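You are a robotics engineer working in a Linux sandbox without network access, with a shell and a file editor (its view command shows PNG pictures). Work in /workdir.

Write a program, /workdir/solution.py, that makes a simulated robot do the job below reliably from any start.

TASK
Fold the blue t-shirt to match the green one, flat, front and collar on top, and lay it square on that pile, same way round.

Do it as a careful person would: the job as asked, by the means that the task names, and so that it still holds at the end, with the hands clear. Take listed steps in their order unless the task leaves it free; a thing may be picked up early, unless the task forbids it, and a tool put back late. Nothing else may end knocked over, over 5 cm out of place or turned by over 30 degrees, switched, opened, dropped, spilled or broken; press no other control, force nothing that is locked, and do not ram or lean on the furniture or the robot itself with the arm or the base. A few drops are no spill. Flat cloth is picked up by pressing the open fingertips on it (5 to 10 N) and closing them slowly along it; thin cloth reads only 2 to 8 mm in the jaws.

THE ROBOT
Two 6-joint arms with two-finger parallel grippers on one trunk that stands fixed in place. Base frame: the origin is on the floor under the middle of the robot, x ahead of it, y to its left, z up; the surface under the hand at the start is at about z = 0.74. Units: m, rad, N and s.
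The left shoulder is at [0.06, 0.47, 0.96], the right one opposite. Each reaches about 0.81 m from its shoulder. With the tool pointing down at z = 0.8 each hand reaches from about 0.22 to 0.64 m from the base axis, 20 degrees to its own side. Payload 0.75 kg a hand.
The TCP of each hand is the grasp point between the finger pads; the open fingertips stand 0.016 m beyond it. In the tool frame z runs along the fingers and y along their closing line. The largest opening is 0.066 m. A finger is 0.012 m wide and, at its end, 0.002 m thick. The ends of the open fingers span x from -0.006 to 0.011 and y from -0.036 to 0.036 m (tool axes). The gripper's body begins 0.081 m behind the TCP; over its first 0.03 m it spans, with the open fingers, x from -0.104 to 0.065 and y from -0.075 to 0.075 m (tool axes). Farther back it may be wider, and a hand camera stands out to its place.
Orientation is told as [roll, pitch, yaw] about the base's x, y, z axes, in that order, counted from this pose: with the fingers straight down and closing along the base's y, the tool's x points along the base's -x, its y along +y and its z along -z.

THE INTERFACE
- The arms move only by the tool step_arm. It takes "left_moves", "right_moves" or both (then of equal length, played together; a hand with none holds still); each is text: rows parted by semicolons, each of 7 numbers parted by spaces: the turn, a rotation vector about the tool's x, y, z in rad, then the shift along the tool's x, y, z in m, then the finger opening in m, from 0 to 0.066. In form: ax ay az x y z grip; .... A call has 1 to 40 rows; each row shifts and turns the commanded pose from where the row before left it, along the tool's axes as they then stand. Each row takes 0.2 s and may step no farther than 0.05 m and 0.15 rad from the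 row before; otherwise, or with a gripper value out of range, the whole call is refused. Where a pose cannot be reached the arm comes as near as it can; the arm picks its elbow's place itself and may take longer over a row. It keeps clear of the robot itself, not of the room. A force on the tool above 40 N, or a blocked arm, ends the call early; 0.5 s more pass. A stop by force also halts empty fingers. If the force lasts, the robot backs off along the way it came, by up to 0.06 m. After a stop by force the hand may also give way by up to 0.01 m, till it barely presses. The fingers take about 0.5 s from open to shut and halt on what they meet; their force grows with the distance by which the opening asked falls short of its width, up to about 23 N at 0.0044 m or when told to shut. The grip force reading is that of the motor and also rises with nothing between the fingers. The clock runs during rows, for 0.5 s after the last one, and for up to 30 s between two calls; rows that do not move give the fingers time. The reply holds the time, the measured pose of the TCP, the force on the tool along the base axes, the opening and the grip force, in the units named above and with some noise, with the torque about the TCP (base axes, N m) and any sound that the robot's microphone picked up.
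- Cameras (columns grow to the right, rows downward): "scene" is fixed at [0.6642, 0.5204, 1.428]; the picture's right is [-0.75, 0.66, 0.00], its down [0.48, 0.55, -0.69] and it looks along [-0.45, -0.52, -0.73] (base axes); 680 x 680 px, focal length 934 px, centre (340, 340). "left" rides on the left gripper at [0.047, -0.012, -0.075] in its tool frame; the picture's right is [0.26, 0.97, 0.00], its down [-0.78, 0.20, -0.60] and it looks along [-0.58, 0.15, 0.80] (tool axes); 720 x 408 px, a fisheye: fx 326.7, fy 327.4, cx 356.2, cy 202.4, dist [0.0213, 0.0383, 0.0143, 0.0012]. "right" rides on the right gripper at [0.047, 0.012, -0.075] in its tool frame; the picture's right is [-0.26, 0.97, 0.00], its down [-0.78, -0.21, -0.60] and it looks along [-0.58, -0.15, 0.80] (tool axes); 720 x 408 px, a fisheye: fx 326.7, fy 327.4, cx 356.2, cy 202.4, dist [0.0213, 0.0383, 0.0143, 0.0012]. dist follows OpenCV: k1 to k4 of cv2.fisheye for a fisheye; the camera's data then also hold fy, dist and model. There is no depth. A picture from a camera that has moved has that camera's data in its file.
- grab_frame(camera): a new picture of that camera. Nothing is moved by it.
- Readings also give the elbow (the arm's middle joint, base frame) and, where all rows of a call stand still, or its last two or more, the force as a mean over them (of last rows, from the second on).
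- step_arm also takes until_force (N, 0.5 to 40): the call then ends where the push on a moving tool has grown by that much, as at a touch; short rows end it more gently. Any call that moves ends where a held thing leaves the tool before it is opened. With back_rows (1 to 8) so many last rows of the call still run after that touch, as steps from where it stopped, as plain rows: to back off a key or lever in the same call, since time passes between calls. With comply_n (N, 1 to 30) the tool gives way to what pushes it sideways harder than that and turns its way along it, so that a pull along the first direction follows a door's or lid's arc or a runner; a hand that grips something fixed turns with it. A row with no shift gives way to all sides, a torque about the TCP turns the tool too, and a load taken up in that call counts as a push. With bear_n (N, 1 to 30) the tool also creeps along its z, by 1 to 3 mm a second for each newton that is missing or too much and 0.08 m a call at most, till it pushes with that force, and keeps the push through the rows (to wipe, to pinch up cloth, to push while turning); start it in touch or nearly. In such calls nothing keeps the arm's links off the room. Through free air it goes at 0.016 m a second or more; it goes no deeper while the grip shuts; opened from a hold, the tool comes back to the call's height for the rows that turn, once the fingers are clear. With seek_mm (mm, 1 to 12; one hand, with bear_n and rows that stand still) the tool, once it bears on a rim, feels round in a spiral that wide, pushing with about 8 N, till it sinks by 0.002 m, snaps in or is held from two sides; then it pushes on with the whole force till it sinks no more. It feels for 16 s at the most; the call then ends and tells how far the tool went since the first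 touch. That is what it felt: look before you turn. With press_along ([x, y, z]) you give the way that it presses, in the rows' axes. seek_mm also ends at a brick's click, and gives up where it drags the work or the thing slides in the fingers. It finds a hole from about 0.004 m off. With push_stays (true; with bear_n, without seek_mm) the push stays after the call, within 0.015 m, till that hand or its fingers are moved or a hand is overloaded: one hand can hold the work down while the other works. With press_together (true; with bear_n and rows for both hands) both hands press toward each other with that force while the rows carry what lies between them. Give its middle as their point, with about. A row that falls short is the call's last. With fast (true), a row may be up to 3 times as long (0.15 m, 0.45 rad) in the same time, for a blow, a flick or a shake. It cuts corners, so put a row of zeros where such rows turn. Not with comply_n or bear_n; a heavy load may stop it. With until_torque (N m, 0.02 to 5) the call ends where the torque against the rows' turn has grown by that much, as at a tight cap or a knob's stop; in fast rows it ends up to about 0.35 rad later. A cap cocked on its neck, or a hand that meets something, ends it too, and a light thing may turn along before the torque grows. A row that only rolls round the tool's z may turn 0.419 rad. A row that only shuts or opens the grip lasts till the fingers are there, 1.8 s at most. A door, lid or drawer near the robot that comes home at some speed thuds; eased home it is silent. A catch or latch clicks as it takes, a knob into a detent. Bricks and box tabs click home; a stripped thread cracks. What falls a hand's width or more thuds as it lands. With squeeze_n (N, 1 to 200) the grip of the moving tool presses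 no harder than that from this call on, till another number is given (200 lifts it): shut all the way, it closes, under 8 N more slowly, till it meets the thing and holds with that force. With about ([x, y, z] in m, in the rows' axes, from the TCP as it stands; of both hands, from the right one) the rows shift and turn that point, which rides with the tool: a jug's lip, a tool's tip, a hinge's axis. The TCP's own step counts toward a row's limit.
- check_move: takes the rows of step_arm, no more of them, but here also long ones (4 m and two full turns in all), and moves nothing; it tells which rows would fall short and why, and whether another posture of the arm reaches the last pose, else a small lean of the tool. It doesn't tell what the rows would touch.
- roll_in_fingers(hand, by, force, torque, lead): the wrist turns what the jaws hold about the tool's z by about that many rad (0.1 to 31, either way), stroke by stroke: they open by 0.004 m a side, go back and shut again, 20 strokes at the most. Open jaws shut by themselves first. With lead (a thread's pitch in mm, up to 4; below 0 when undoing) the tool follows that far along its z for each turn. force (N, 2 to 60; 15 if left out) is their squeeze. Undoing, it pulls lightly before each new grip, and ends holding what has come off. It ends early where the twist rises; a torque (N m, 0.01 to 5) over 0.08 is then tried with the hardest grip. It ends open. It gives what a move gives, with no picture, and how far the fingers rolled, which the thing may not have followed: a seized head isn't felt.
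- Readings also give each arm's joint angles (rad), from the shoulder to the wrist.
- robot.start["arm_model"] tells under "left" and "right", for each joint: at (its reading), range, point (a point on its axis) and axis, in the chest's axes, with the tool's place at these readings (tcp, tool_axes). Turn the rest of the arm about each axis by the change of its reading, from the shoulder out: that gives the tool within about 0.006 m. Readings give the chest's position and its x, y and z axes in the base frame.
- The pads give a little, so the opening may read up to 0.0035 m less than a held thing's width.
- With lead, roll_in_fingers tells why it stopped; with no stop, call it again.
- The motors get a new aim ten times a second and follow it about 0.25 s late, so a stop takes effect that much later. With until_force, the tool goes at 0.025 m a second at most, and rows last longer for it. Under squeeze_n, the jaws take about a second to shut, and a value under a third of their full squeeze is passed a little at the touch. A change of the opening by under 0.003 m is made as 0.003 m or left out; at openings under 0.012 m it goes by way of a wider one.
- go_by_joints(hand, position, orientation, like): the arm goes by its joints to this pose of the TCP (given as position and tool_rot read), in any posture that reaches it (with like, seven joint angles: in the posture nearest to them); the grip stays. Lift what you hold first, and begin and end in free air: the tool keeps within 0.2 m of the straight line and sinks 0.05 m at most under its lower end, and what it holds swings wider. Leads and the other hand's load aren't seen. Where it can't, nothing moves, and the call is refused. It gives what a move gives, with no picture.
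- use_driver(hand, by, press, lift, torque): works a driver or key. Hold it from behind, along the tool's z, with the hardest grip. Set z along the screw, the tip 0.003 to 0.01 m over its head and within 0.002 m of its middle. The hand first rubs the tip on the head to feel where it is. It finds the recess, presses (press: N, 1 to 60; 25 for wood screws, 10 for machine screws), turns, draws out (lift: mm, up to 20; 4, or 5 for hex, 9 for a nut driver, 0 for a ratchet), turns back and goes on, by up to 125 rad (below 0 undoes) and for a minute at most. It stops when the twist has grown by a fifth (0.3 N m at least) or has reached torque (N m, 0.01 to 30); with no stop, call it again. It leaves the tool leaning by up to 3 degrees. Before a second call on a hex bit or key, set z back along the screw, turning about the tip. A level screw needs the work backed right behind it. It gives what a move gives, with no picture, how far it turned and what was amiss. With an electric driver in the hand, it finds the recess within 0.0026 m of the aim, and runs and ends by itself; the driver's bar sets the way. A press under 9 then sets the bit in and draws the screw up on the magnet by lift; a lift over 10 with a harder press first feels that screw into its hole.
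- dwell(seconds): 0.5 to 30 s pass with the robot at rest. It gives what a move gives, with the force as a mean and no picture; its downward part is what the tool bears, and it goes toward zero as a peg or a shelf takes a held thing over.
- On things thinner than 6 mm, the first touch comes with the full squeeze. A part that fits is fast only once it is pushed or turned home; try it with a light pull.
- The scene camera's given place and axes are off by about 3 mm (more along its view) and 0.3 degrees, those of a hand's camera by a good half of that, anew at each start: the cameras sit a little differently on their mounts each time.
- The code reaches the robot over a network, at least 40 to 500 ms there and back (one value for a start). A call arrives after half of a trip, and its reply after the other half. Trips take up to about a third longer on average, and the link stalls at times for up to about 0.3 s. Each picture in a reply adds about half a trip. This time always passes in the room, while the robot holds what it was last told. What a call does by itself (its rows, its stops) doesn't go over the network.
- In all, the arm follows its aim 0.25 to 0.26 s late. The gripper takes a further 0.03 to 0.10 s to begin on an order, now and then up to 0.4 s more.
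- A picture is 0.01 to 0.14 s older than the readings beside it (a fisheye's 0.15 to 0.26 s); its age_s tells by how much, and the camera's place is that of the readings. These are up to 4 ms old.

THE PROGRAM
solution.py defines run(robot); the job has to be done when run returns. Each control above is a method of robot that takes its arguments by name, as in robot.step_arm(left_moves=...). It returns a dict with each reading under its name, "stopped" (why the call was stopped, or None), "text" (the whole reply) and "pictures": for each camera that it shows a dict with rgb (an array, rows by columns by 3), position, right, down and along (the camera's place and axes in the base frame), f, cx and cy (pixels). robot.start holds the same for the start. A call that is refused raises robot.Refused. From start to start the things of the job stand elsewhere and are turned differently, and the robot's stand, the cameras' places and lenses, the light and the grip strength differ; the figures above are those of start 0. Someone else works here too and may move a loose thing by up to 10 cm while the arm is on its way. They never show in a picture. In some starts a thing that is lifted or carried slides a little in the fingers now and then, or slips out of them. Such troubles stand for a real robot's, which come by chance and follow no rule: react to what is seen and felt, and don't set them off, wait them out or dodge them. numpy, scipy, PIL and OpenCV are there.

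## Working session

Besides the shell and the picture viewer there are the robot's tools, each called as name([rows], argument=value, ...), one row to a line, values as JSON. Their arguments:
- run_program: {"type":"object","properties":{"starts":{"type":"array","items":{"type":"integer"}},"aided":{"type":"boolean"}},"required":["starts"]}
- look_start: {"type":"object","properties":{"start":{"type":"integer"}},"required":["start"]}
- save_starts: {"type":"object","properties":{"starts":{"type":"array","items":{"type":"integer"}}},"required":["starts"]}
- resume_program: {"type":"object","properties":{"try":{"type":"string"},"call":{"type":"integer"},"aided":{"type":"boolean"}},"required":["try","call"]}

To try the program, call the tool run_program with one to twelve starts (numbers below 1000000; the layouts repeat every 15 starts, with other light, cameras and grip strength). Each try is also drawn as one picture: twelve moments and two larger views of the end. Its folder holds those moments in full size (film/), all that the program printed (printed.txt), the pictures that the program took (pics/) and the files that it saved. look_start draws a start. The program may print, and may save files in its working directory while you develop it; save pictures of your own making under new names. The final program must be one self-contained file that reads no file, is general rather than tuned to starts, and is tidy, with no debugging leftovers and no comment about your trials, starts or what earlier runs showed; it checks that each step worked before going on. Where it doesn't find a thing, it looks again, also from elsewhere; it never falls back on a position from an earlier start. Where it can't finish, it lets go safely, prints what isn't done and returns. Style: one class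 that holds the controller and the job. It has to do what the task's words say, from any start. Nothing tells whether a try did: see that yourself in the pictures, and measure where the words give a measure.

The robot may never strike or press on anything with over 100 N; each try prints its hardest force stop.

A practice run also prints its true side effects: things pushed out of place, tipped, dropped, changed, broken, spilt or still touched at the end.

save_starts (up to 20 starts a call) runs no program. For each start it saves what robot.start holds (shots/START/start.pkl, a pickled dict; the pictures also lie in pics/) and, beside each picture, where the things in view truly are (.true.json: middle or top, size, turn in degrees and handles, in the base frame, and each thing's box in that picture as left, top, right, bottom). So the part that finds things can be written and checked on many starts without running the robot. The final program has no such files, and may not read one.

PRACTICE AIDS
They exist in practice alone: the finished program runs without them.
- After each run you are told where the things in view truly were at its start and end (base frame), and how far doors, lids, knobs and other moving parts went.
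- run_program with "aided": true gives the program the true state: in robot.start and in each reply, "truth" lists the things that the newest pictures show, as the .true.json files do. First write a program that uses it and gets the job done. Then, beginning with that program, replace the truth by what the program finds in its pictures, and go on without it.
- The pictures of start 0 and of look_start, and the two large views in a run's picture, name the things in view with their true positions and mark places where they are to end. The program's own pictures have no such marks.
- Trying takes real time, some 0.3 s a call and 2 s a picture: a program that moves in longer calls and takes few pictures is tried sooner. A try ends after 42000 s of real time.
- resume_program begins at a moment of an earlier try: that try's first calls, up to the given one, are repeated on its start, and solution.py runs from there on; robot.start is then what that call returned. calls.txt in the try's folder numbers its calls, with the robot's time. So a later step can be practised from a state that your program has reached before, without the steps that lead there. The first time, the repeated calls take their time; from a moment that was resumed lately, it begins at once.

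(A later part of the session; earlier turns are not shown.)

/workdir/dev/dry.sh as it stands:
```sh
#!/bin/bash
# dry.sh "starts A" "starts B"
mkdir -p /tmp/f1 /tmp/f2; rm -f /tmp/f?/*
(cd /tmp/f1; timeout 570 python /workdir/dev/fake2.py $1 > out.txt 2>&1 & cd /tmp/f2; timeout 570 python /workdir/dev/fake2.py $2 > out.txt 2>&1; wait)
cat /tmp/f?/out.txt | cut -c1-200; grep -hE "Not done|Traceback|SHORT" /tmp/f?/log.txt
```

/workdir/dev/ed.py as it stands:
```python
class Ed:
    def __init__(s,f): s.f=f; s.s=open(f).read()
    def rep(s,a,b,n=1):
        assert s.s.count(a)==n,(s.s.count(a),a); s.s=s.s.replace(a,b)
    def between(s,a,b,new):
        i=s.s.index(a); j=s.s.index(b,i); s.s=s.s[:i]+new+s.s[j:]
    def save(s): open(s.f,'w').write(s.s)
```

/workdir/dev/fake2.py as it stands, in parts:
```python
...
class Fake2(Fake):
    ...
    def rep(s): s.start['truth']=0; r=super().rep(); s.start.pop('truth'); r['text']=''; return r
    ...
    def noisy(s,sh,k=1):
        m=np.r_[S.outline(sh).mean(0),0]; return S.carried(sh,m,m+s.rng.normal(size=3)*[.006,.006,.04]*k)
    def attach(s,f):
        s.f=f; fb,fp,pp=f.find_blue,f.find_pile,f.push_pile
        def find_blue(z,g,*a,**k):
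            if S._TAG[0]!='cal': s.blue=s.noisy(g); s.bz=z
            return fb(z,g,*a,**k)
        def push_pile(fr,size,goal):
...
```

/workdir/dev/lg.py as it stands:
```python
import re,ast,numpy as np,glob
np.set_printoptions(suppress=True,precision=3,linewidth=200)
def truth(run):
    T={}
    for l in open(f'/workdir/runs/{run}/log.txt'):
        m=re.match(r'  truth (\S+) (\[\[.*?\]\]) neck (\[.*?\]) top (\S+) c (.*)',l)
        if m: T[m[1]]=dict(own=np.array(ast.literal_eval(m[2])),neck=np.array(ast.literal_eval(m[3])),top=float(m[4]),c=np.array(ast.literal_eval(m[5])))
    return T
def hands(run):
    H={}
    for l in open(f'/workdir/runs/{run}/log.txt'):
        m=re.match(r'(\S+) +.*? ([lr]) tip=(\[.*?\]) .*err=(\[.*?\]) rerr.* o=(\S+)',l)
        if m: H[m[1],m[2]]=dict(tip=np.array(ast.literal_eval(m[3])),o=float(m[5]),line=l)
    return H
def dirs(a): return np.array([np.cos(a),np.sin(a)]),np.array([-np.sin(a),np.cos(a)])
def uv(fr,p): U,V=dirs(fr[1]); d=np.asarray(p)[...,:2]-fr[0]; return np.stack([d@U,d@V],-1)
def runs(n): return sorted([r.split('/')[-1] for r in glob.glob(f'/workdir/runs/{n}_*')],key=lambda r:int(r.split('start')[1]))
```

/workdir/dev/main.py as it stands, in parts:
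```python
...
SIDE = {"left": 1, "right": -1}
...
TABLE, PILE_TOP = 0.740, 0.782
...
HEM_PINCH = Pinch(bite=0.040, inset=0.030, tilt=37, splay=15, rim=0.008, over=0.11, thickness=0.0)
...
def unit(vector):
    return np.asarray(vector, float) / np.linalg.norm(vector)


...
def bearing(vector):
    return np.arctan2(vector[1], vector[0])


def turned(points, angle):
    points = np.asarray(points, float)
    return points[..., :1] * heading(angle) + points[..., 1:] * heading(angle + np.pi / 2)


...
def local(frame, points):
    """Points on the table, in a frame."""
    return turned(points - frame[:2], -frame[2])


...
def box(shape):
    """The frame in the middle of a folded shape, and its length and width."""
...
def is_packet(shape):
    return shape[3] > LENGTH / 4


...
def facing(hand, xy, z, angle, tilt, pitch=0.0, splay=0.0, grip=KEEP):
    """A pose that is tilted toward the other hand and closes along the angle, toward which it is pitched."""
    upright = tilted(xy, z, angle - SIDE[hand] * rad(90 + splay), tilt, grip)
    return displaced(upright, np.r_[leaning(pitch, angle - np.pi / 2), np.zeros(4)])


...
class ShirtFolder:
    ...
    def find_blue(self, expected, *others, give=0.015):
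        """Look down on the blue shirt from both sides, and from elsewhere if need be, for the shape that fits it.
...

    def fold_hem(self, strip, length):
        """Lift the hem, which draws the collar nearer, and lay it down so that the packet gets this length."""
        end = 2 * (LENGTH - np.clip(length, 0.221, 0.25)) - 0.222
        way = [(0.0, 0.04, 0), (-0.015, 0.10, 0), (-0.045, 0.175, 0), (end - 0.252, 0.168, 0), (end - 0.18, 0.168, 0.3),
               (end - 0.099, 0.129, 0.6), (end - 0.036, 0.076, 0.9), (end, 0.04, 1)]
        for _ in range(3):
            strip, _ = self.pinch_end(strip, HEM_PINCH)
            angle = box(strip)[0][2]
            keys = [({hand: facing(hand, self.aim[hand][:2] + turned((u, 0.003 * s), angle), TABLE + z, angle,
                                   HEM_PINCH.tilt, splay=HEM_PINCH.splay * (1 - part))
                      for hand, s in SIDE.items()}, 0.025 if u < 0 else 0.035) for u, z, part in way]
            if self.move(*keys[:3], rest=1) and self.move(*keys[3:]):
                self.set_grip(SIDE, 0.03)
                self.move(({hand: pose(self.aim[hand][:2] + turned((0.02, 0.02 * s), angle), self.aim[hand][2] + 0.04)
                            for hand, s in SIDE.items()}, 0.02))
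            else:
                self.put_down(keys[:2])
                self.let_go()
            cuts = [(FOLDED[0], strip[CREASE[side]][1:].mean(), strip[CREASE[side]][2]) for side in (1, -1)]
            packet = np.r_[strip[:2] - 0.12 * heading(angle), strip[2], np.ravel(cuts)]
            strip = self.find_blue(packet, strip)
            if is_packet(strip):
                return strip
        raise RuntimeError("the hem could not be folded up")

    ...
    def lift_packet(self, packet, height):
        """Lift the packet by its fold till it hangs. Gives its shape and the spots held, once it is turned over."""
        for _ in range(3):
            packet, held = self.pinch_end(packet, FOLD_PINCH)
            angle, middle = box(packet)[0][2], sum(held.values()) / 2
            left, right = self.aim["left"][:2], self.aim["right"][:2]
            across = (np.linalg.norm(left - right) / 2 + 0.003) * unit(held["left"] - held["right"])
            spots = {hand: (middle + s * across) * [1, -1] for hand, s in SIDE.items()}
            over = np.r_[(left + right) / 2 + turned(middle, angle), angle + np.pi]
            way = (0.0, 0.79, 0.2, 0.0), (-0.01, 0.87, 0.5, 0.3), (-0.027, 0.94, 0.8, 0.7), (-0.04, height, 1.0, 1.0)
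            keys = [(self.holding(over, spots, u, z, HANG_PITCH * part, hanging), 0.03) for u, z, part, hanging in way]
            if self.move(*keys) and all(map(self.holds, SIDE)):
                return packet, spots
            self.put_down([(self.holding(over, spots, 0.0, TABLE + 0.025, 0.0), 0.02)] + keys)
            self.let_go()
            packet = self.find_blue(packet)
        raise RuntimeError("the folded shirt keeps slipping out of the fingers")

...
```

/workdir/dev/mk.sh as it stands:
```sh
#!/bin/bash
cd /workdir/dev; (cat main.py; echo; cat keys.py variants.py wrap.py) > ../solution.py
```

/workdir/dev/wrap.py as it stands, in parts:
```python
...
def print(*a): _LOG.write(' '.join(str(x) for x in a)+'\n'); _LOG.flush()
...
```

View /tmp/a.png

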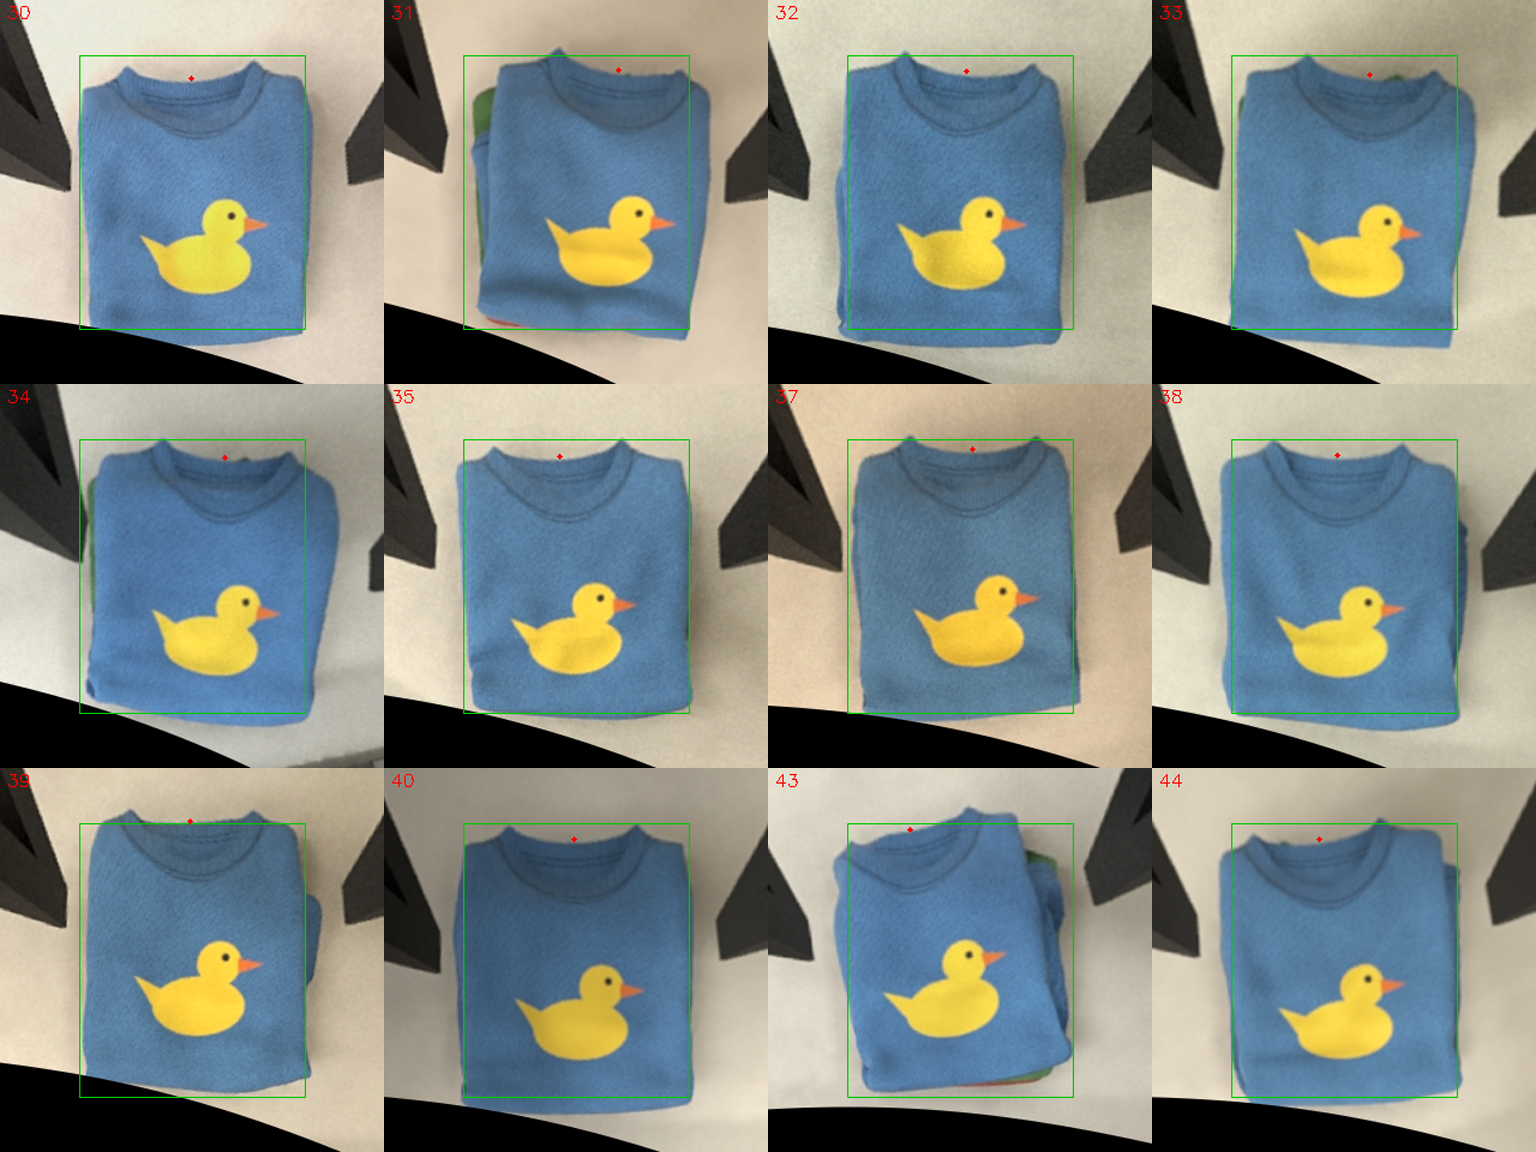

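```bash
cd /workdir/dev; export PYTHONPATH=.:$PYTHONPATH; for n in 018 019 020 022; do f=$(ls -d ../runs/${n}_* | head -1); echo $n; grep -E "^FIRST_CREASE|^ARC|^CORNER_BITE|^VARIANTS" $f/solution.py | cut -c1-250; done; python3 crease.py 019 020 022
```

```text
018
VARIANTS={_K[0]:dict(swing=10),_K[1]:dict(swing=20,**_H),_K[2]:dict(swing=10,curl=12,**_H),_K[3]:dict(swing=20,curl=12),
019
VARIANTS={'all':dict(stop='sides'),_S[0]:_A,_S[1]:_A,_S[2]:_A,_S[15]:_B,_S[16]:_B,_S[17]:_B,_S[9]:_C,_S[8]:_C,_S[12]:_C,_S[24]:_D,_S[23]:_D,_S[27]:_D}
020
VARIANTS={}
022
FIRST_CREASE, SECOND_CREASE, CREASE_WANTED = (-0.010, 0.011), (-0.003, 0.004), (-0.008, -0.002)
ARC = (0.275, 0.83, 1), (0.5, 1, 1), (0.725, 0.85, 0.5), (0.9, 0.51, 0), (0.985, 0.24, 0)
CORNER_BITE, WRIST_TURN = 0.033, 35  # cloth taken at a corner; degrees by which the hem's hand turns and leans
VARIANTS={'all':dict(ASKEW=0.004,lean=1)}
k start side dx dy turn | ehem esh | endx endy enda | cuffyaw tilt run
[[  1   2  -1 -29 159 -12  -3  -8  -6  -6   1 -16   0  19]
 [  1  47  -1 -25 162 -12  -2  -5 -11  -3  -1 -16   0  22]
 [  1  17  -1 -25 164 -12   2  -5  -9  -6   0 -16   0  19]
 [  1  17  -1 -25 163 -12  -1  -5  -7  -6   0 -16   0  20]
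 [  1  26  -1 -18 166  -4   8 -16  -4 -18   3 -16  14  20]
 [  1  45  -1 -12 217  -3 -14  -5 -10 -17   2 -16  26  22]
 [  1   0  -1 -11 217  -3   8   5 -12 -18   1 -16  26  19]
 [  1  15  -1 -11 217  -3   8  -3  -8 -13   1 -16  26  19]
 [  1  15  -1 -11 216  -2  13  -4  -6 -22   3 -16  26  20]
 [  1  58  -1   5 251  -1   8 -21  -7 -16   2 -26  32  22]
 [  1  18  -1  16 204   1  11  -4 -13 -12   1 -16  24  20]
 [  1  48  -1   7 206   1  -5 -19 -11  -6   1 -26  26  22]
 [  1  22  -1  17  77   3   6 -10 -12  -9   1 -16   6  20]
 [  1  52  -1  19  82   3   3   9 -16 -15  -1 -16   6  22]
 [  1   9  -1  -7 182   6   0 -17  -6 -18   4 -21  36  19]
 [  1  54  -1  -5 179   6  10 -13  -7 -29   5 -21  34  22]
 [  1  24  -1  -9 176   6   0  -3  -6 -21   2 -21  36  19]
 [  1  29  -1   7  51   8   8  -6 -18 -11   0 -16  14  20]
 [  1  21  -1  36 121   8   0  -3 -21  -1  -2 -16  18  20]
 [  1  51  -1  36 125   9  -6 -12 -16   0   0 -16  20  22]
 [  1  59  -1   5  56   9   0  -8 -17 -15   2 -16  18  22]
 [  1  20   1  11  56  10   4 -11 -12 -30   4 -16  18  20]
 [  1  53  -1  38 179  10 -14 -15 -10 -11   1 -26  32  22]
 [  1  23  -1  38 184  10 -12  -2 -16 -13   2 -21  34  20]
 [  1  23  -1  37 183  11   0 -17 -11 -14   3 -26  34  19]
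 [  1   8  -1  39 177  11   4  -9 -15  -5   0 -21  34  19]
 [  1  12  -1   2  98  12  10 -22  -4 -18   4 -16  30  19]
 [  1  27  -1   0 103  12  12 -19  -6 -24   4 -16  32  20]
 [  1  27  -1   1 103  12  16 -18  -6 -24   4 -16  32  19]
 [  1  57  -1   3  95  12  -4 -10 -18 -20   3 -16  30  22]
 [  1  46  -1  -9  66  18  18 -20  -3 -27   5 -16  44  22]
 [  1  19  -1  29  97  18   5  -8 -15 -14   2 -16  38  20]
 [  1  49  -1  28  95  19  10 -16 -15  -9   1 -16  38  22]
 [  1   1  -1   9  59  19  12 -11  -8 -19   3 -16  36  19]
 [  1  16  -1  14  64  19   5 -17  -9 -21   4 -16  36  19]
 [  1  16  -1  13  64  19   5 -18 -11 -15   3 -16  36  20]]
hem mean 3.5 sd 7.7 [2.863, -0.227, -0.006, 0.49] res 6.6
sh mean -10.2 sd 7.3 [-2.976, 0.15, -0.031, -0.668] res 6.2
[[  2  21   1  21  29   4 -10   6 -25  -4  -1 -16  10  20]
 [  2  52   1  16  22   5  -7   0 -26 -25   3 -16  10  22]
 [  2  47   1  11  27   5  -4  -2 -19 -13   2 -16  14  22]
 [  2   8   1  15  25   6  -7   8 -22 -13   0 -16  14  19]
 [  2  17   1   7  24   6  -9   1 -22 -22   2 -16  16  20]
 [  2  17   1   9  24   6  -3  -3 -25  -9   0 -16  16  19]
 [  2  51   1  16  30   6  -5   4 -22   0  -2 -16  14  22]
 [  2  29   1  18  22   6 -21   7 -29  -2  -2 -16  14  20]
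 [  2  22   1  12  22   7  -3 -16 -21 -22   3 -16  16  20]
 [  2   2   1   6  24   7   7  -6 -19 -30   5 -16  18  19]
 [  2   0   1  12  22   7  -5   9 -21  -6   0 -16  16  19]
 [  2  49   1  15  22   7  -7  -2 -18  -7   1 -16  16  22]
 [  2  18   1  13  22   7  -5  -2 -22 -27   3 -16  16  20]
 [  2  48   1  11  24   7  -3  -9 -14 -14   3 -16  18  22]
 [  2  15   1   8  22   8  -5   4 -19  -4  -1 -16  18  19]
 [  2  53   1  10  22   8  -8   7 -17  -4   0 -16  18  22]
 [  2  24   1   6  22   8   1  -1 -13 -44   7 -16  18  19]
 [  2  23   1  16  22   8 -10  10 -23 -10   0 -16  16  20]
 [  2  19   1  15  22   8 -10   3 -18  -9   1 -16  16  20]
 [  2  58   1   7  22   8  -1  -4 -15 -14   2 -16  20  22]
 [  2  59   1  17  22   8  -1   9 -27  -2  -2 -16  16  22]
 [  2  45   1  10  22   8  -3   7 -20 -12   0 -16  18  22]
 [  2  23   1  11  22   9   1  10 -21  -7  -1 -16  18  19]
 [  2  15   1   6  22   9   3  -3 -17 -10   0 -16  20  20]
 [  2   1   1   8  22   9   2 -14 -23 -26   4 -16  20  19]
 [  2  57   1  18  22   9  -2  -1 -22 -28   4 -16  18  22]
 [  2  16   1  11  22   9  -1   5 -21 -10   0 -16  20  20]
 [  2  26   1   4  22   9  -2   0 -15  -7   0 -16  22  20]
 [  2  27   1   6  22  10  -2  -1 -20  -4  -1 -16  20  19]
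 [  2   9   1   6  22  10  -6  10 -20 -12   0 -16  22  19]
 [  2  12   1   4  22  10  -7  -8 -20 -11   2 -16  22  19]
 [  2  16   1   9  22  10   5   4 -21  -9   0 -16  20  19]
 [  2  27   1   6  22  10   0   4 -21   0  -2 -11  20  20]
 [  2  20  -1  12  22  10   4   2 -27  -8  -1 -16  20  20]
 [  2  54   1   7  22  11  -5   9 -18 -17   1 -16  22  22]
 [  2  46   1   3  22  12   2   2 -17 -10   1 -16  24  22]]
hem mean -3.5 sd 5.2 [-20.187, -0.414, 0.522, 1.149] res 4.3
sh mean 1.4 sd 6.5 [-24.036, 0.633, 0.319, 1.432] res 6.0
```

```bash
cd /workdir/dev; export PYTHONPATH=.:$PYTHONPATH; cat > tp.py <<'E'
import re,ast,sys,numpy as np
from lg import runs
import main as M
rows=[]
for n in sys.argv[1:]:
  for r in runs(n):
    if r in('022_start46','022_start53'): continue
    L=open(f'/workdir/runs/{r}/log.txt').read().split('\n'); S={}; c=None; sh={}
    for l in L:
        m=re.match(r'  (Tpress|Tshut|Theld) .* ([lr]) tip=(\[.*?\]) rot=(\[.*?\]) err=(\[.*?\]) F=(\[.*?\]) o=(\S+)',l)
        if m: S.setdefault((m[1],m[2]),[]).append([ast.literal_eval(m[i]) for i in(3,4,5,6,7)])
        m=re.match(r'  truth W (\[\[.*?\]\]) neck (\[.*?\]) top (\S+) c (.*)',l)
        if m: c=np.array(ast.literal_eval(m[4])); nk=np.array(ast.literal_eval(m[2]))
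        m=re.match(r'  shift T (\w)\w+ \[(.*)\]',l)
        if m: sh[m[1]]=np.array(m[2].split(),float)
    if ('Tshut','l') not in S or c is None: continue
    near=c[np.argsort(-np.linalg.norm(c-nk,axis=1))[:2],:2]; near=near[np.argsort(-near[:,1])]; a=M.bearing(near[0]-near[1])-np.pi/2; out=[]
    for h,k in(('l',0),('r',1)):
        p=S[('Tpress',h)][-1]; s=S[('Tshut',h)][-1]; q=M.local(np.r_[near[k],a],np.array(p[0][:2]))*1000
        out.append([len(S[('Tpress',h)]),q[0],abs(q[1]),(p[0][2]-.74)*1000,p[3][2],s[4]*1000,*sh.get(h,[np.nan]*2)])
    rows.append(out); print(r[:3],r[9:].rjust(2),' | '.join(' '.join(f'{x:5.1f}' for x in o) for o in out))
R=np.array(rows); np.set_printoptions(precision=2,suppress=True,linewidth=200); print('n u inset z Fz open shx shy'); print(np.nanmean(R,0)); print(np.nanstd(R,0))
for k in(0,1):
    A=R[:,k]; A=A[~np.isnan(A).any(1)]; print(np.corrcoef(A.T)[5])
E
python3 tp.py 018 020 022
```

```text
018  0   1.0  -3.1  18.2  13.0  16.6   7.7  -2.0 -12.0 |   1.0  -1.4   8.9   7.0   6.2   3.2   1.0  -0.0
018  1   1.0  -5.3  25.2   6.0   7.2   5.5  -1.0 -12.0 |   1.0  -1.8  27.0  13.0   8.0   6.5   1.0  27.0
018  2   1.0   1.0  21.1  11.0  10.1   2.6  -1.0  -6.0 |   1.0   5.2  24.8  14.0   9.5   5.9   2.0  24.0
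018  3   1.0   8.1  33.2   8.0  10.9   6.2  -2.0   0.0 |   1.0   7.8  29.8  17.0   7.4   5.8  -1.0  13.0
018  5   1.0  -7.3  23.6  10.0   9.2   5.8  -2.0 -11.0 |   1.0  -0.5  21.0  13.0   9.2   5.5   4.0  -1.0
018  6   1.0  -6.9  15.7   9.0   9.2   5.6   2.0   2.0 |   1.0  -1.6  25.1  12.0   9.9   5.9  -4.0  16.0
018  7   1.0 -13.5  28.2  13.0  14.2   6.7  -4.0 -11.0 |   1.0 -10.9   5.2   7.0   6.7   2.2  -1.0   0.0
018  9   1.0   7.9  29.8  13.0  13.8   6.4   0.0 -13.0 |   1.0   0.8  33.4  10.0   8.0   6.2  -5.0  14.0
018 10   1.0   5.9  25.0   5.0   9.7   5.1  -3.0   3.0 |   1.0   2.2  31.0  12.0   7.3   6.0  -1.0  10.0
018 11   1.0  -1.0  33.0  10.0   3.0   6.1  -7.0   3.0 |   1.0  10.8  19.1  15.0   7.9   7.2   1.0  14.0
018 13   1.0  -3.7  16.3   9.0  11.5   5.6  -4.0  -9.0 |   1.0  -6.3  28.6  14.0  10.6   6.0   4.0  18.0
018 14   1.0  -5.4  20.8  15.0  13.5   5.8  -2.0  -8.0 |   1.0  -1.7  29.0  14.0   8.4   6.4   5.0   9.0
020 15   1.0  -2.7  20.2  12.0  12.8   5.0  -1.0  -8.0 |   1.0  -8.2  35.6  13.0   8.1   5.8   1.0   4.0
020 16   1.0  -7.6  20.2   9.0   7.8   4.4   0.0  -8.0 |   1.0 -17.4  30.4  10.0   5.3   6.7  -1.0   0.0
020 17   1.0   3.0  23.9  11.0   9.8   7.2  -3.0 -16.0 |   1.0   3.5  36.2  14.0  10.3   5.3   0.0   5.0
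020 18   1.0   1.7  27.0  11.0  13.1   5.5  -0.0  -2.0 |   1.0  -0.6  32.0  19.0  10.7   6.6  -1.0   5.0
020 19   2.0  -1.4  24.3  11.0  11.8   6.7   5.0  -1.0 |   1.0 -10.9  26.0  13.0   8.1   6.1   0.0   1.0
020 20   1.0  -3.2  27.9  13.0  10.5   8.8   1.0  -6.0 |   1.0  -4.8  29.2  18.0  11.8   7.0  -5.0  14.0
020 21   1.0  -9.1  14.6   9.0   7.8   6.5  -2.0 -11.0 |   1.0  -8.4  23.5  11.0   9.1   5.7   3.0   4.0
020 22   1.0 -15.0  25.0  11.0   9.2   8.2  -3.0  -9.0 |   1.0 -14.7  29.4  12.0   8.6   6.1   3.0   9.0
020 23   1.0   1.6  22.3  14.0  15.6   6.4  -0.0  -4.0 |   1.0  -9.6  23.2   8.0   5.9   6.7  -0.0  -3.0
020 26   1.0   8.0  27.5  11.0  11.7   6.0  -2.0  -3.0 |   1.0   8.8  20.5  17.0   7.1   4.8  -3.0   3.0
020 27   1.0   7.9  20.5  11.0   9.6   6.0  -0.0  -6.0 |   1.0   2.3  20.9  10.0   6.0   5.0  -3.0   2.0
020 29   1.0  -9.9  28.8  12.0  11.4   5.6  -0.0  -4.0 |   1.0  -5.6  21.6  13.0   9.8   5.3   5.0   1.0
022 45   1.0  -1.2  23.1  13.0  11.4   7.7  -1.0  -7.0 |   1.0  -4.4  32.9  16.0   7.1   5.9   1.0   3.0
022 47   1.0  -0.2  20.0  10.0   8.2   7.3  -3.0 -13.0 |   1.0   2.4  31.0  13.0  10.0   7.9   1.0   1.0
022 48   1.0   0.6  26.3   3.0   7.4   7.3  -1.0  -4.0 |   1.0   8.6  12.0  12.0   7.9   5.7  -9.0  34.0
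022 49   1.0  -6.2  30.0  11.0  12.1   7.7  -5.0  -2.0 |   1.0  -9.9  18.1  14.0   6.6   6.5  -0.0  12.0
022 51   1.0  -2.5  21.1  11.0  10.2   5.1   1.0  -1.0 |   1.0  -9.7  30.8  10.0   7.8   9.0   0.0  -1.0
022 52   1.0 -13.9  25.7  15.0  15.0   5.3  -0.0 -11.0 |   1.0 -15.9  33.8  16.0  12.1   7.7   2.0   1.0
022 54   1.0   5.6  26.9  12.0  14.8   5.3  -2.0  -6.0 |   1.0   2.4  26.1  12.0   9.0   5.9   2.0   4.0
022 57   1.0   4.4  22.4  13.0  14.8   6.5  -3.0 -11.0 |   1.0   2.4  32.9  15.0   6.3   6.1   2.0  11.0
022 58   1.0  -3.7  19.6  10.0  12.2   6.2  -1.0  -6.0 |   1.0  -5.5  28.6  11.0   8.4   7.1   1.0   9.0
022 59   1.0  -5.3  23.5  14.0  15.6   7.8   1.0  -1.0 |   1.0  -8.6  25.4   8.0   6.5   5.1   0.0  -7.0
n u inset z Fz open shx shy
[[ 1.03 -2.13 23.85 10.85 11.23  6.22 -1.32 -6.29]
 [ 1.   -2.98 25.97 12.74  8.28  6.02  0.15  7.53]]
[[0.17 6.25 4.52 2.6  2.92 1.19 2.15 4.89]
 [0.   7.19 7.15 2.93 1.68 1.19 2.93 8.85]]
[ 0.07 -0.12  0.18  0.16  0.11  1.   -0.09 -0.14]
[  nan -0.11  0.62  0.35  0.32  1.    0.06  0.12]
numpy/lib/_function_base_impl.py:3065: RuntimeWarning: invalid value encountered in divide
  c /= stddev[:, None]
numpy/lib/_function_base_impl.py:3066: RuntimeWarning: invalid value encountered in divide
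  c /= stddev[None, :]
```

```bash
cd /workdir/dev; export PYTHONPATH=.:$PYTHONPATH; cat > /tmp/e.py <<'E'
from ed import Ed
e=Ed('main.py')
e.rep('''            angle = box(strip)[0][2]
            keys = [({hand: facing(hand, self.aim[hand][:2] + turned((u, 0.003 * s), angle), TABLE + z, angle,
                                   HEM_PINCH.tilt, splay=HEM_PINCH.splay * (1 - part))
                      for hand, s in SIDE.items()}, 0.025 if u < 0 else 0.035) for u, z, part in way]
''','''            angle = box(strip)[0][2]
            middle, half = self.between_hands()
            keys = [({hand: facing(hand, middle + turned((u + 0.002 * s, half * s), angle), TABLE + z, angle,
                                   HEM_PINCH.tilt, splay=HEM_PINCH.splay * (1 - part))
                      for hand, s in SIDE.items()}, 0.025 if u < 0 else 0.035) for u, z, part in way]
''')
e.rep('''            left, right = self.aim["left"][:2], self.aim["right"][:2]
            across = (np.linalg.norm(left - right) / 2 + 0.003) * unit(held["left"] - held["right"])
            spots = {hand: (middle + s * across) * [1, -1] for hand, s in SIDE.items()}
            over = np.r_[(left + right) / 2 + turned(middle, angle), angle + np.pi]
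''','''            between, half = self.between_hands()
            across = half * unit(held["left"] - held["right"])
            spots = {hand: (middle + s * across) * [1, -1] for hand, s in SIDE.items()}
            over = np.r_[between + turned(middle, angle), angle + np.pi]
''')
e.rep('''    def fold_hem(self''','''    def between_hands(self):
        """The point midway between the hands, and how far from it each keeps the cloth taut."""
        left, right = self.aim["left"][:2], self.aim["right"][:2]
        return (left + right) / 2, np.linalg.norm(left - right) / 2 + 0.003

    def fold_hem(self''')
e.rep('(-0.010, 0.011), (-0.003, 0.004), (-0.008, -0.002)','(-0.015, 0.011), (-0.006, 0.004), (-0.012, -0.002)')
e.save()
e=Ed('fake2.py')
e.rep('''def find_blue(z,g,*a,**k):
            if S._TAG[0]!='cal': s.blue=s.noisy(g); s.bz=z
            return fb(z,g,*a,**k)''','''def find_blue(g,*a,**k):
            if S._TAG[0]!='cal': s.blue=s.noisy(g); s.bz=0.752 if S.is_packet(g) else 0.745
            return fb(g,*a,**k)''')
e.save()
E
python3 /tmp/e.py; echo "VARIANTS={'all':dict(lean=1)}" > variants.py; ./mk.sh; ./dry.sh "0 1" "3 5"; awk 'length>120' main.py
```

```text
0 time 223 cpu 6
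1 time 289 cpu 8
3 time 231 cpu 6
5 time 243 cpu 7
```

run_program(starts=[60,61,62,63,64,65,66,67,68,69,70,71], aided=true)

```text
start 60: the program ran to its end; ended at 238 s after 132 calls; force stops 0; side effects: none; picture: runs/023_start60/film.png
truly, at the start (base frame, m): blue t-shirt middle [0.522, 0.172, 0.742], its own corners (two of the hem, then the upper outer ends) [[0.268, 0.043, 0.742], [0.319, 0.372, 0.742], [0.675, 0.404, 0.743], [0.596, -0.095, 0.743]], the middle of its top edge [0.722, 0.141, 0.742], 100% lying open; folded green t-shirt middle [0.499, -0.256, 0.771], turned -83.0 degrees; folded red t-shirt middle [0.501, -0.26, 0.75], turned -85.0 degrees
truly, at the end (base frame, m): blue t-shirt middle [0.488, -0.249, 0.791], its own corners (two of the hem, then the upper outer ends) [[0.561, -0.137, 0.782], [0.577, -0.344, 0.757], [0.508, -0.181, 0.789], [0.549, -0.276, 0.792]], the middle of its top edge [0.609, -0.226, 0.776], 32% lying open; folded green t-shirt middle [0.489, -0.248, 0.771], turned -85.0 degrees; folded red t-shirt middle [0.49, -0.242, 0.75], turned -84.0 degrees

start 61: the program ran to its end; ended at 259 s after 154 calls; force stops 0; side effects: none; picture: runs/023_start61/film.png
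truly, at the start (base frame, m): blue t-shirt middle [0.526, 0.11, 0.742], its own corners (two of the hem, then the upper outer ends) [[0.332, -0.099, 0.742], [0.266, 0.227, 0.742], [0.588, 0.38, 0.743], [0.689, -0.114, 0.743]], the middle of its top edge [0.725, 0.151, 0.742], 100% lying open; folded green t-shirt middle [0.572, -0.359, 0.771], turned -112.0 degrees
truly, at the end (base frame, m): blue t-shirt middle [0.551, -0.359, 0.795], its own corners (two of the hem, then the upper outer ends) [[0.644, -0.338, 0.787], [0.599, -0.457, 0.79], [0.602, -0.324, 0.799], [0.584, -0.415, 0.804]], the middle of its top edge [0.666, -0.403, 0.783], 29% lying open; folded green t-shirt middle [0.571, -0.36, 0.771], turned -110.0 degrees; folded red t-shirt middle [0.567, -0.361, 0.75], turned -110.0 degrees

start 62: the program ran to its end; ended at 206 s after 132 calls; force stops 0; side effects: none; picture: runs/023_start62/film.png
truly, at the start (base frame, m): blue t-shirt middle [0.522, 0.084, 0.742], its own corners (two of the hem, then the upper outer ends) [[0.25, -0.001, 0.742], [0.354, 0.315, 0.742], [0.71, 0.288, 0.743], [0.552, -0.192, 0.743]], the middle of its top edge [0.714, 0.02, 0.742], 100% lying open
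truly, at the end (base frame, m): blue t-shirt middle [0.397, -0.398, 0.795], its own corners (two of the hem, then the upper outer ends) [[0.486, -0.346, 0.786], [0.489, -0.458, 0.784], [0.433, -0.352, 0.791], [0.455, -0.44, 0.803]], the middle of its top edge [0.511, -0.387, 0.783], 28% lying open; folded green t-shirt middle [0.41, -0.394, 0.771], turned -82.0 degrees; folded red t-shirt middle [0.412, -0.388, 0.75], turned -83.0 degrees

start 63: the program ran to its end; ended at 274 s after 164 calls; force stops 0; side effects: tee pile was pushed out of place; picture: runs/023_start63/film.png
truly, at the start (base frame, m): blue t-shirt middle [0.435, 0.184, 0.742], its own corners (two of the hem, then the upper outer ends) [[0.193, 0.033, 0.742], [0.215, 0.365, 0.742], [0.566, 0.428, 0.743], [0.533, -0.076, 0.743]], the middle of its top edge [0.637, 0.17, 0.742], 100% lying open; folded green t-shirt middle [0.457, -0.265, 0.771], turned -112.0 degrees; folded red t-shirt middle [0.451, -0.268, 0.75], turned -115.0 degrees
truly, at the end (base frame, m): blue t-shirt middle [0.5, -0.253, 0.794], its own corners (two of the hem, then the upper outer ends) [[0.601, -0.225, 0.788], [0.586, -0.327, 0.786], [0.562, -0.244, 0.792], [0.533, -0.308, 0.797]], the middle of its top edge [0.615, -0.274, 0.783], 28% lying open; folded green t-shirt middle [0.512, -0.255, 0.771], turned -98.0 degrees; folded red t-shirt middle [0.511, -0.261, 0.75], turned -98.0 degrees

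start 64: the program ran to its end; ended at 222 s after 132 calls; force stops 0; side effects: none; picture: runs/023_start64/film.png
truly, at the start (base frame, m): blue t-shirt middle [0.481, 0.144, 0.742], its own corners (two of the hem, then the upper outer ends) [[0.291, -0.069, 0.742], [0.219, 0.256, 0.742], [0.538, 0.416, 0.743], [0.648, -0.077, 0.743]], the middle of its top edge [0.679, 0.188, 0.742], 100% lying open; folded green t-shirt middle [0.378, -0.325, 0.771], turned -99.0 degrees; folded red t-shirt middle [0.375, -0.339, 0.75], turned -101.0 degrees
truly, at the end (base frame, m): blue t-shirt middle [0.376, -0.315, 0.795], its own corners (two of the hem, then the upper outer ends) [[0.495, -0.272, 0.787], [0.459, -0.388, 0.79], [0.424, -0.274, 0.797], [0.41, -0.358, 0.799]], the middle of its top edge [0.487, -0.33, 0.783], 28% lying open; folded green t-shirt middle [0.386, -0.317, 0.771], turned -100.0 degrees; folded red t-shirt middle [0.387, -0.323, 0.75], turned -101.0 degrees

start 65: the program ran to its end; ended at 128 s after 74 calls; force stops 0; side effects: none; picture: runs/023_start65/film.png
truly, at the start (base frame, m): blue t-shirt middle [0.427, -0.062, 0.742], its own corners (two of the hem, then the upper outer ends) [[0.185, -0.212, 0.742], [0.207, 0.12, 0.742], [0.559, 0.182, 0.743], [0.524, -0.321, 0.743]], the middle of its top edge [0.629, -0.075, 0.742], 100% lying open; folded green t-shirt middle [0.44, -0.46, 0.771], turned -59.0 degrees
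truly, at the end (base frame, m): blue t-shirt middle [0.527, -0.011, 0.745], its own corners (two of the hem, then the upper outer ends) [[0.33, -0.178, 0.742], [0.326, -0.022, 0.758], [0.641, 0.007, 0.756], [0.685, -0.179, 0.741]], the middle of its top edge [0.713, 0.07, 0.742], 72% lying open; folded green t-shirt middle [0.44, -0.46, 0.771], turned -59.0 degrees; folded red t-shirt middle [0.442, -0.471, 0.75], turned -62.0 degrees

start 66: the program ran to its end; ended at 220 s after 138 calls; force stops 0; side effects: none; picture: runs/023_start66/film.png
truly, at the start (base frame, m): blue t-shirt middle [0.441, 0.127, 0.742], its own corners (two of the hem, then the upper outer ends) [[0.216, -0.048, 0.742], [0.203, 0.284, 0.742], [0.546, 0.384, 0.743], [0.566, -0.12, 0.743]], the middle of its top edge [0.644, 0.135, 0.742], 100% lying open; folded green t-shirt middle [0.468, -0.355, 0.771], turned -76.0 degrees; folded red t-shirt middle [0.47, -0.357, 0.75], turned -79.0 degrees
truly, at the end (base frame, m): blue t-shirt middle [0.44, -0.35, 0.794], its own corners (two of the hem, then the upper outer ends) [[0.522, -0.29, 0.786], [0.539, -0.391, 0.788], [0.471, -0.287, 0.791], [0.507, -0.376, 0.798]], the middle of its top edge [0.557, -0.326, 0.783], 29% lying open; folded green t-shirt middle [0.463, -0.337, 0.771], turned -77.0 degrees; folded red t-shirt middle [0.464, -0.332, 0.75], turned -78.0 degrees

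start 67: the program ran to its end; ended at 238 s after 128 calls; force stops 0; side effects: none; picture: runs/023_start67/film.png
truly, at the start (base frame, m): blue t-shirt middle [0.43, 0.061, 0.742], its own corners (two of the hem, then the upper outer ends) [[0.186, -0.086, 0.742], [0.213, 0.246, 0.742], [0.565, 0.303, 0.743], [0.524, -0.2, 0.743]], the middle of its top edge [0.632, 0.045, 0.742], 100% lying open; folded green t-shirt middle [0.467, -0.42, 0.771], turned -102.0 degrees; folded red t-shirt middle [0.463, -0.431, 0.75], turned -105.0 degrees
truly, at the end (base frame, m): blue t-shirt middle [0.445, -0.406, 0.795], its own corners (two of the hem, then the upper outer ends) [[0.547, -0.375, 0.786], [0.496, -0.493, 0.79], [0.486, -0.359, 0.792], [0.475, -0.471, 0.807]], the middle of its top edge [0.563, -0.438, 0.783], 29% lying open; folded green t-shirt middle [0.46, -0.409, 0.771], turned -104.0 degrees; folded red t-shirt middle [0.46, -0.415, 0.75], turned -104.0 degrees

start 68: the program ran to its end; ended at 233 s after 138 calls; force stops 0; side effects: none; picture: runs/023_start68/film.png
truly, at the start (base frame, m): blue t-shirt middle [0.516, 0.193, 0.742], its own corners (two of the hem, then the upper outer ends) [[0.298, 0.01, 0.742], [0.273, 0.342, 0.742], [0.612, 0.453, 0.743], [0.65, -0.05, 0.743]], the middle of its top edge [0.718, 0.209, 0.742], 100% lying open; folded green t-shirt middle [0.4, -0.335, 0.771], turned -88.0 degrees; folded red t-shirt middle [0.4, -0.342, 0.75], turned -90.0 degrees
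truly, at the end (base frame, m): blue t-shirt middle [0.379, -0.33, 0.793], its own corners (two of the hem, then the upper outer ends) [[0.465, -0.279, 0.787], [0.453, -0.416, 0.787], [0.428, -0.284, 0.791], [0.426, -0.375, 0.791]], the middle of its top edge [0.5, -0.339, 0.783], 30% lying open; folded green t-shirt middle [0.395, -0.332, 0.771], turned -90.0 degrees; folded red t-shirt middle [0.397, -0.33, 0.75], turned -90.0 degrees

start 69: the program ran to its end; ended at 248 s after 134 calls; force stops 0; side effects: none; picture: runs/023_start69/film.png
truly, at the start (base frame, m): blue t-shirt middle [0.513, 0.174, 0.742], its own corners (two of the hem, then the upper outer ends) [[0.281, 0.008, 0.742], [0.282, 0.341, 0.742], [0.628, 0.426, 0.743], [0.627, -0.079, 0.743]], the middle of its top edge [0.716, 0.174, 0.742], 100% lying open; folded green t-shirt middle [0.441, -0.314, 0.771], turned -87.0 degrees; folded red t-shirt middle [0.442, -0.321, 0.75], turned -90.0 degrees
truly, at the end (base frame, m): blue t-shirt middle [0.426, -0.31, 0.794], its own corners (two of the hem, then the upper outer ends) [[0.522, -0.27, 0.789], [0.529, -0.406, 0.788], [0.437, -0.248, 0.792], [0.476, -0.348, 0.802]], the middle of its top edge [0.537, -0.278, 0.783], 28% lying open; folded green t-shirt middle [0.441, -0.308, 0.771], turned -85.0 degrees; folded red t-shirt middle [0.444, -0.305, 0.75], turned -85.0 degrees

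start 70: the program ran to its end; ended at 223 s after 139 calls; force stops 0; side effects: none; picture: runs/023_start70/film.png
truly, at the start (base frame, m): blue t-shirt middle [0.453, 0.169, 0.742], its own corners (two of the hem, then the upper outer ends) [[0.184, 0.075, 0.742], [0.278, 0.395, 0.742], [0.635, 0.378, 0.743], [0.491, -0.105, 0.743]], the middle of its top edge [0.647, 0.112, 0.742], 100% lying open; folded green t-shirt middle [0.421, -0.257, 0.771], turned -89.0 degrees; folded red t-shirt middle [0.42, -0.266, 0.75], turned -92.0 degrees
truly, at the end (base frame, m): blue t-shirt middle [0.408, -0.243, 0.794], its own corners (two of the hem, then the upper outer ends) [[0.503, -0.198, 0.787], [0.499, -0.317, 0.79], [0.445, -0.2, 0.794], [0.465, -0.291, 0.792]], the middle of its top edge [0.523, -0.256, 0.783], 28% lying open; folded green t-shirt middle [0.417, -0.248, 0.771], turned -92.0 degrees; folded red t-shirt middle [0.418, -0.249, 0.75], turned -91.0 degrees

start 71: the program ran to its end; ended at 203 s after 128 calls; force stops 0; side effects: none; picture: runs/023_start71/film.png
truly, at the start (base frame, m): blue t-shirt middle [0.481, 0.118, 0.742], its own corners (two of the hem, then the upper outer ends) [[0.224, -0.006, 0.742], [0.282, 0.322, 0.742], [0.638, 0.347, 0.743], [0.551, -0.15, 0.743]], the middle of its top edge [0.681, 0.083, 0.742], 100% lying open; folded green t-shirt middle [0.454, -0.301, 0.771], turned -109.0 degrees; folded red t-shirt middle [0.449, -0.306, 0.75], turned -112.0 degrees
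truly, at the end (base frame, m): blue t-shirt middle [0.429, -0.282, 0.796], its own corners (two of the hem, then the upper outer ends) [[0.533, -0.279, 0.787], [0.475, -0.38, 0.79], [0.467, -0.263, 0.799], [0.448, -0.337, 0.807]], the middle of its top edge [0.537, -0.329, 0.783], 29% lying open; folded green t-shirt middle [0.447, -0.294, 0.771], turned -114.0 degrees; folded red t-shirt middle [0.447, -0.288, 0.75], turned -113.0 degrees
```

```bash
cd /workdir/dev; export PYTHONPATH=.:$PYTHONPATH; cp main.py main23.py; cp main21.py ../solution.py; python3 score.py 023; grep -h MISS ../runs/023_start*/log.txt | cut -c1-20 | tr '\n' ' '; echo; grep -vE "^  truth" ../runs/023_start65/log.txt | cut -c1-220
```

```text
 60 len  236 wid sh  179 fold  180 | edges far  +21 near  -14 L  +15 R   +6 | neck v  +7 ang +8.4 skew  -3 hem u  -40  -42 v +104 -103 top  33 open 0.32 | pile  13  -2 t=237.4 
 61 len  241 wid sh  182 fold  161 | edges far   +3 near   +8 L  -11 R   +4 | neck v  -1 ang -0.1 skew +13 hem u  -43  -44 v  +46  -82 top  35 open 0.29 | pile   1  +2 t=259.3 
 62 len  230 wid sh  191 fold  171 | edges far   +0 near   +0 L   -2 R   +4 | neck v  -4 ang -1.2 skew +13 hem u  -19  -32 v  +37  -74 top  34 open 0.28 | pile  10  +0 t=206.0 
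 63 len  234 wid sh  170 fold  163 | edges far   +4 near   +0 L   -6 R  -10 | neck v  -6 ang -2.0 skew  +7 hem u  -21  -21 v  +42  -61 top  31 open 0.28 | pile  56 +14 t=273.5 ['Not done: put the pile back (the pile is not back in its place).']
 64 len  219 wid sh  181 fold  173 | edges far   +1 near  -12 L   +1 R   -4 | neck v  +3 ang +2.7 skew  -7 hem u   -2  -18 v  +63  -57 top  35 open 0.28 | pile  11  -1 t=221.4 
 65 len  473 wid sh  288 fold  204 | edges far +410 near -165 L +408 R -209 | neck v  +5 ang -21.6 skew +63 hem u -456 -379 v +298 +434 top -11 open 0.72 | pile   0  +0 t=127.1 ['Not done: fold the sides in, fold the hem up, lay the shirt square on the pile (a side of the shirt could not be folded in).']
 66 len  233 wid sh  191 fold  164 | edges far   -6 near  +10 L   -3 R   +6 | neck v  -6 ang +1.3 skew  +2 hem u  -26  -32 v  +33  -70 top  32 open 0.29 | pile  19  -1 t=219.5 
 67 len  228 wid sh  172 fold  170 | edges far   +6 near   -7 L   -7 R   -7 | neck v  -3 ang +1.1 skew  -1 hem u  -31  -52 v  +54  -73 top  37 open 0.29 | pile  13  -2 t=238.1 
 68 len  244 wid sh  191 fold  161 | edges far   +4 near  +10 L   -0 R   +2 | neck v  -6 ang -3.2 skew +13 hem u  -35  -47 v  +53  -84 top  33 open 0.3 | pile   6  -2 t=232.5 
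 69 len  225 wid sh  207 fold  163 | edges far   -2 near   -2 L   +7 R  +11 | neck v +23 ang +1.4 skew  -5 hem u  -14  -19 v  +31 -105 top  35 open 0.28 | pile   6  +2 t=247.2 
 70 len  236 wid sh  187 fold  162 | edges far   +6 near   +1 L   -1 R   -2 | neck v  -5 ang -2.6 skew +13 hem u  -22  -22 v  +53  -66 top  31 open 0.28 | pile  10  -3 t=223.2 
 71 len  229 wid sh  181 fold  175 | edges far   -4 near   +4 L   +2 R   -7 | neck v  +0 ang +1.6 skew  +3 hem u  -24  -36 v  +49  -67 top  35 open 0.29 | pile  10  -5 t=203.1 
MISS 12.0 [ 0.459 -0 MISS 4.4 [ 0.459 -0. MISS 9.6 [ 0.434 -0. MISS -1.5 [ 0.434 -0 MISS 19.4 [ 0.378 -0 MISS -6.8 [ 0.378 -0 MISS -12.3 [ 0.474 - MISS -5.1 [ 0.474 -0 MISS -13.5 [ 0.4   - MISS 6.8 [ 0.4   -0. MISS 16.3 [ 0.392 -0 MISS 0.6 [ 0.392 -0. MISS -1.7 [ 0.438 -0 MISS -13.3 [ 0.385 - MISS -3.8 [ 0.385 -0 MISS -9.0 [ 0.412 -0 MISS 3.8 [ 0.412 -0. MISS -11.5 [ 0.408 - MISS 3.9 [ 0.408 -0. MISS 6.8 [ 0.455 -0. 
{'lean': 1}
CAL {'left': [1.3, 0.3, -0.6, -3.2, 0.7, 1.8], 'right': [1.5, -0.1, -0.5, -3.7, -0.0, -1.0]} fr=[0.198, -0.049] -4.1 cuts=[nan, nan, nan, nan, nan, nan] t 15.6
FIT cal green 2 1.0 fr=[0.149, -0.638] 31.2 cuts=[226.0, 82.0, 92.0, 227.0, 91.0, 96.0] box=[0.439, -0.465] 32.0 [0.224, 0.181] t=25.9 w=81 c=18
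  pile {'green': ([0.44, -0.46], 31.0), 'red': ([0.442, -0.471], 28.0)}
FIT cal blue 2 1.0 fr=[0.196, -0.051] -3.7 cuts=[nan, nan, nan, nan, nan, nan] t=29.6 w=93 c=21
BRING [0.06 0.  ]
FIT pre blue 2 1.0 fr=[0.253, -0.047] -4.4 cuts=[nan, nan, nan, nan, nan, nan] t=40.5 w=288 c=27
  shift L left [3. 6.]
  shift L right [-0.  1.]
  Lpress     c=32 t=50.0 w=335 l tip=[0.619, 0.173, 0.742] rot=[-20, 13, -7] err=[2, -5, 13] F=[-7.2, 3.7, 7.9] o=0.0397
  Lpress     c=32 t=50.0 w=335 r tip=[0.284, 0.118, 0.748] rot=[46, 10, 9] err=[5, 5, 19] F=[-3.5, -8.0, 11.1] o=0.0403
  Lshut      c=33 t=51.3 w=388 l tip=[0.62, 0.169, 0.743] rot=[-20, 13, -8] err=[2, -9, 14] F=[-4.2, 1.5, 9.9] o=0.002
  Lshut      c=33 t=51.3 w=388 r tip=[0.286, 0.119, 0.748] rot=[46, 11, 9] err=[8, 5, 19] F=[-1.3, -8.5, 11.7] o=0.0028
CREASE 1 [0.075 0.101]
GRASP {'left': ([0.618, 0.17], [-20.1, 13.1, -4.8], [0.331, 0.227]), 'right': ([0.28, 0.116], [45.6, 8.4, 8.6], [0.024, 0.144])} goal [0.283 0.005 0.105]
  Lheld      c=34 t=53.9 w=495 l tip=[0.587, 0.255, 0.793] rot=[-10, 0, -1] err=[-2, -4, 0] F=[-8.7, 4.4, 0.2] o=0.0019
  Lheld      c=34 t=53.9 w=495 r tip=[0.291, 0.141, 0.755] rot=[56, 7, 17] err=[-1, -4, -13] F=[1.3, 5.4, -0.5] o=0.0024
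  Lheld      c=35 t=57.6 w=611 l tip=[0.633, 0.009, 0.775] rot=[6, 34, -28] err=[1, -1, 7] F=[1.3, 0.2, 1.6] o=0.0018
  Lheld      c=35 t=57.6 w=611 r tip=[0.311, 0.017, 0.752] rot=[-27, 13, 23] err=[-3, -3, -16] F=[1.5, 2.4, -1.7] o=0.0024
  Ldown      c=35 t=57.6 w=611 l tip=[0.633, 0.009, 0.775] rot=[6, 34, -28] err=[1, -1, 7] F=[1.3, 0.2, 1.6] o=0.0018
  Ldown      c=35 t=57.6 w=611 r tip=[0.311, 0.017, 0.752] rot=[-27, 13, 23] err=[-3, -3, -16] F=[1.5, 2.4, -1.7] o=0.0024
FIT L blue 2 1.0 fr=[0.259, -0.008] 6.3 cuts=[6.0, 72.0, 95.0, nan, nan, nan] t=65.3 w=704 c=40
  other 0.71
BRING [0.04 0.  ]
FIT pre blue 2 1.0 fr=[0.284, -0.046] 12.4 cuts=[7.0, 77.0, 95.0, nan, nan, nan] t=76.4 w=803 c=46
BRING [0.   0.04]
FIT pre blue 2 1.0 fr=[0.286, -0.044] 13.5 cuts=[4.0, 74.0, 82.0, nan, nan, nan] t=87.4 w=902 c=52
BRING [0.   0.04]
FIT pre blue 2 0.95 fr=[0.29, -0.049] 15.3 cuts=[3.0, 76.0, 77.0, nan, nan, nan] t=98.5 w=1006 c=58
BRING [0.   0.04]
FIT pre blue 2 0.98 fr=[0.29, -0.052] 18.9 cuts=[11.0, 67.0, 72.0, nan, nan, nan] t=109.6 w=1117 c=64
BRING [-0.02  0.04]
FIT pre blue 2 0.97 fr=[0.291, -0.013] 12.2 cuts=[-7.0, 41.0, 81.0, nan, nan, nan] t=121.1 w=1227 c=70
Not done: fold the sides in, fold the hem up, lay the shirt square on the pile (a side of the shirt could not be folded in).
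  predown    c=70 t=121.1 w=1227 l tip=[0.483, 0.171, 1.034] rot=[-90, 3, -2] err=[-3, 1, 4] F=[-8.2, 5.3, -3.3] o=0.066
  predown    c=70 t=121.1 w=1227 r tip=[0.484, -0.141, 1.032] rot=[90, 6, 5] err=[-2, 0, 2] F=[-6.5, -4.6, -3.7] o=0.066
END 127.1 {'blue': {'name': 'blue t-shirt', 'centre': [0.527, -0.011, 0.745], 'corners': [[0.685, -0.179, 0.741], [0.682, 0.155, 0.748], [0.279, 0.029, 0.742], [0.33, -0.178, 0.742]], 'top_z': 0.771, 'own_corners': [[0.3
```

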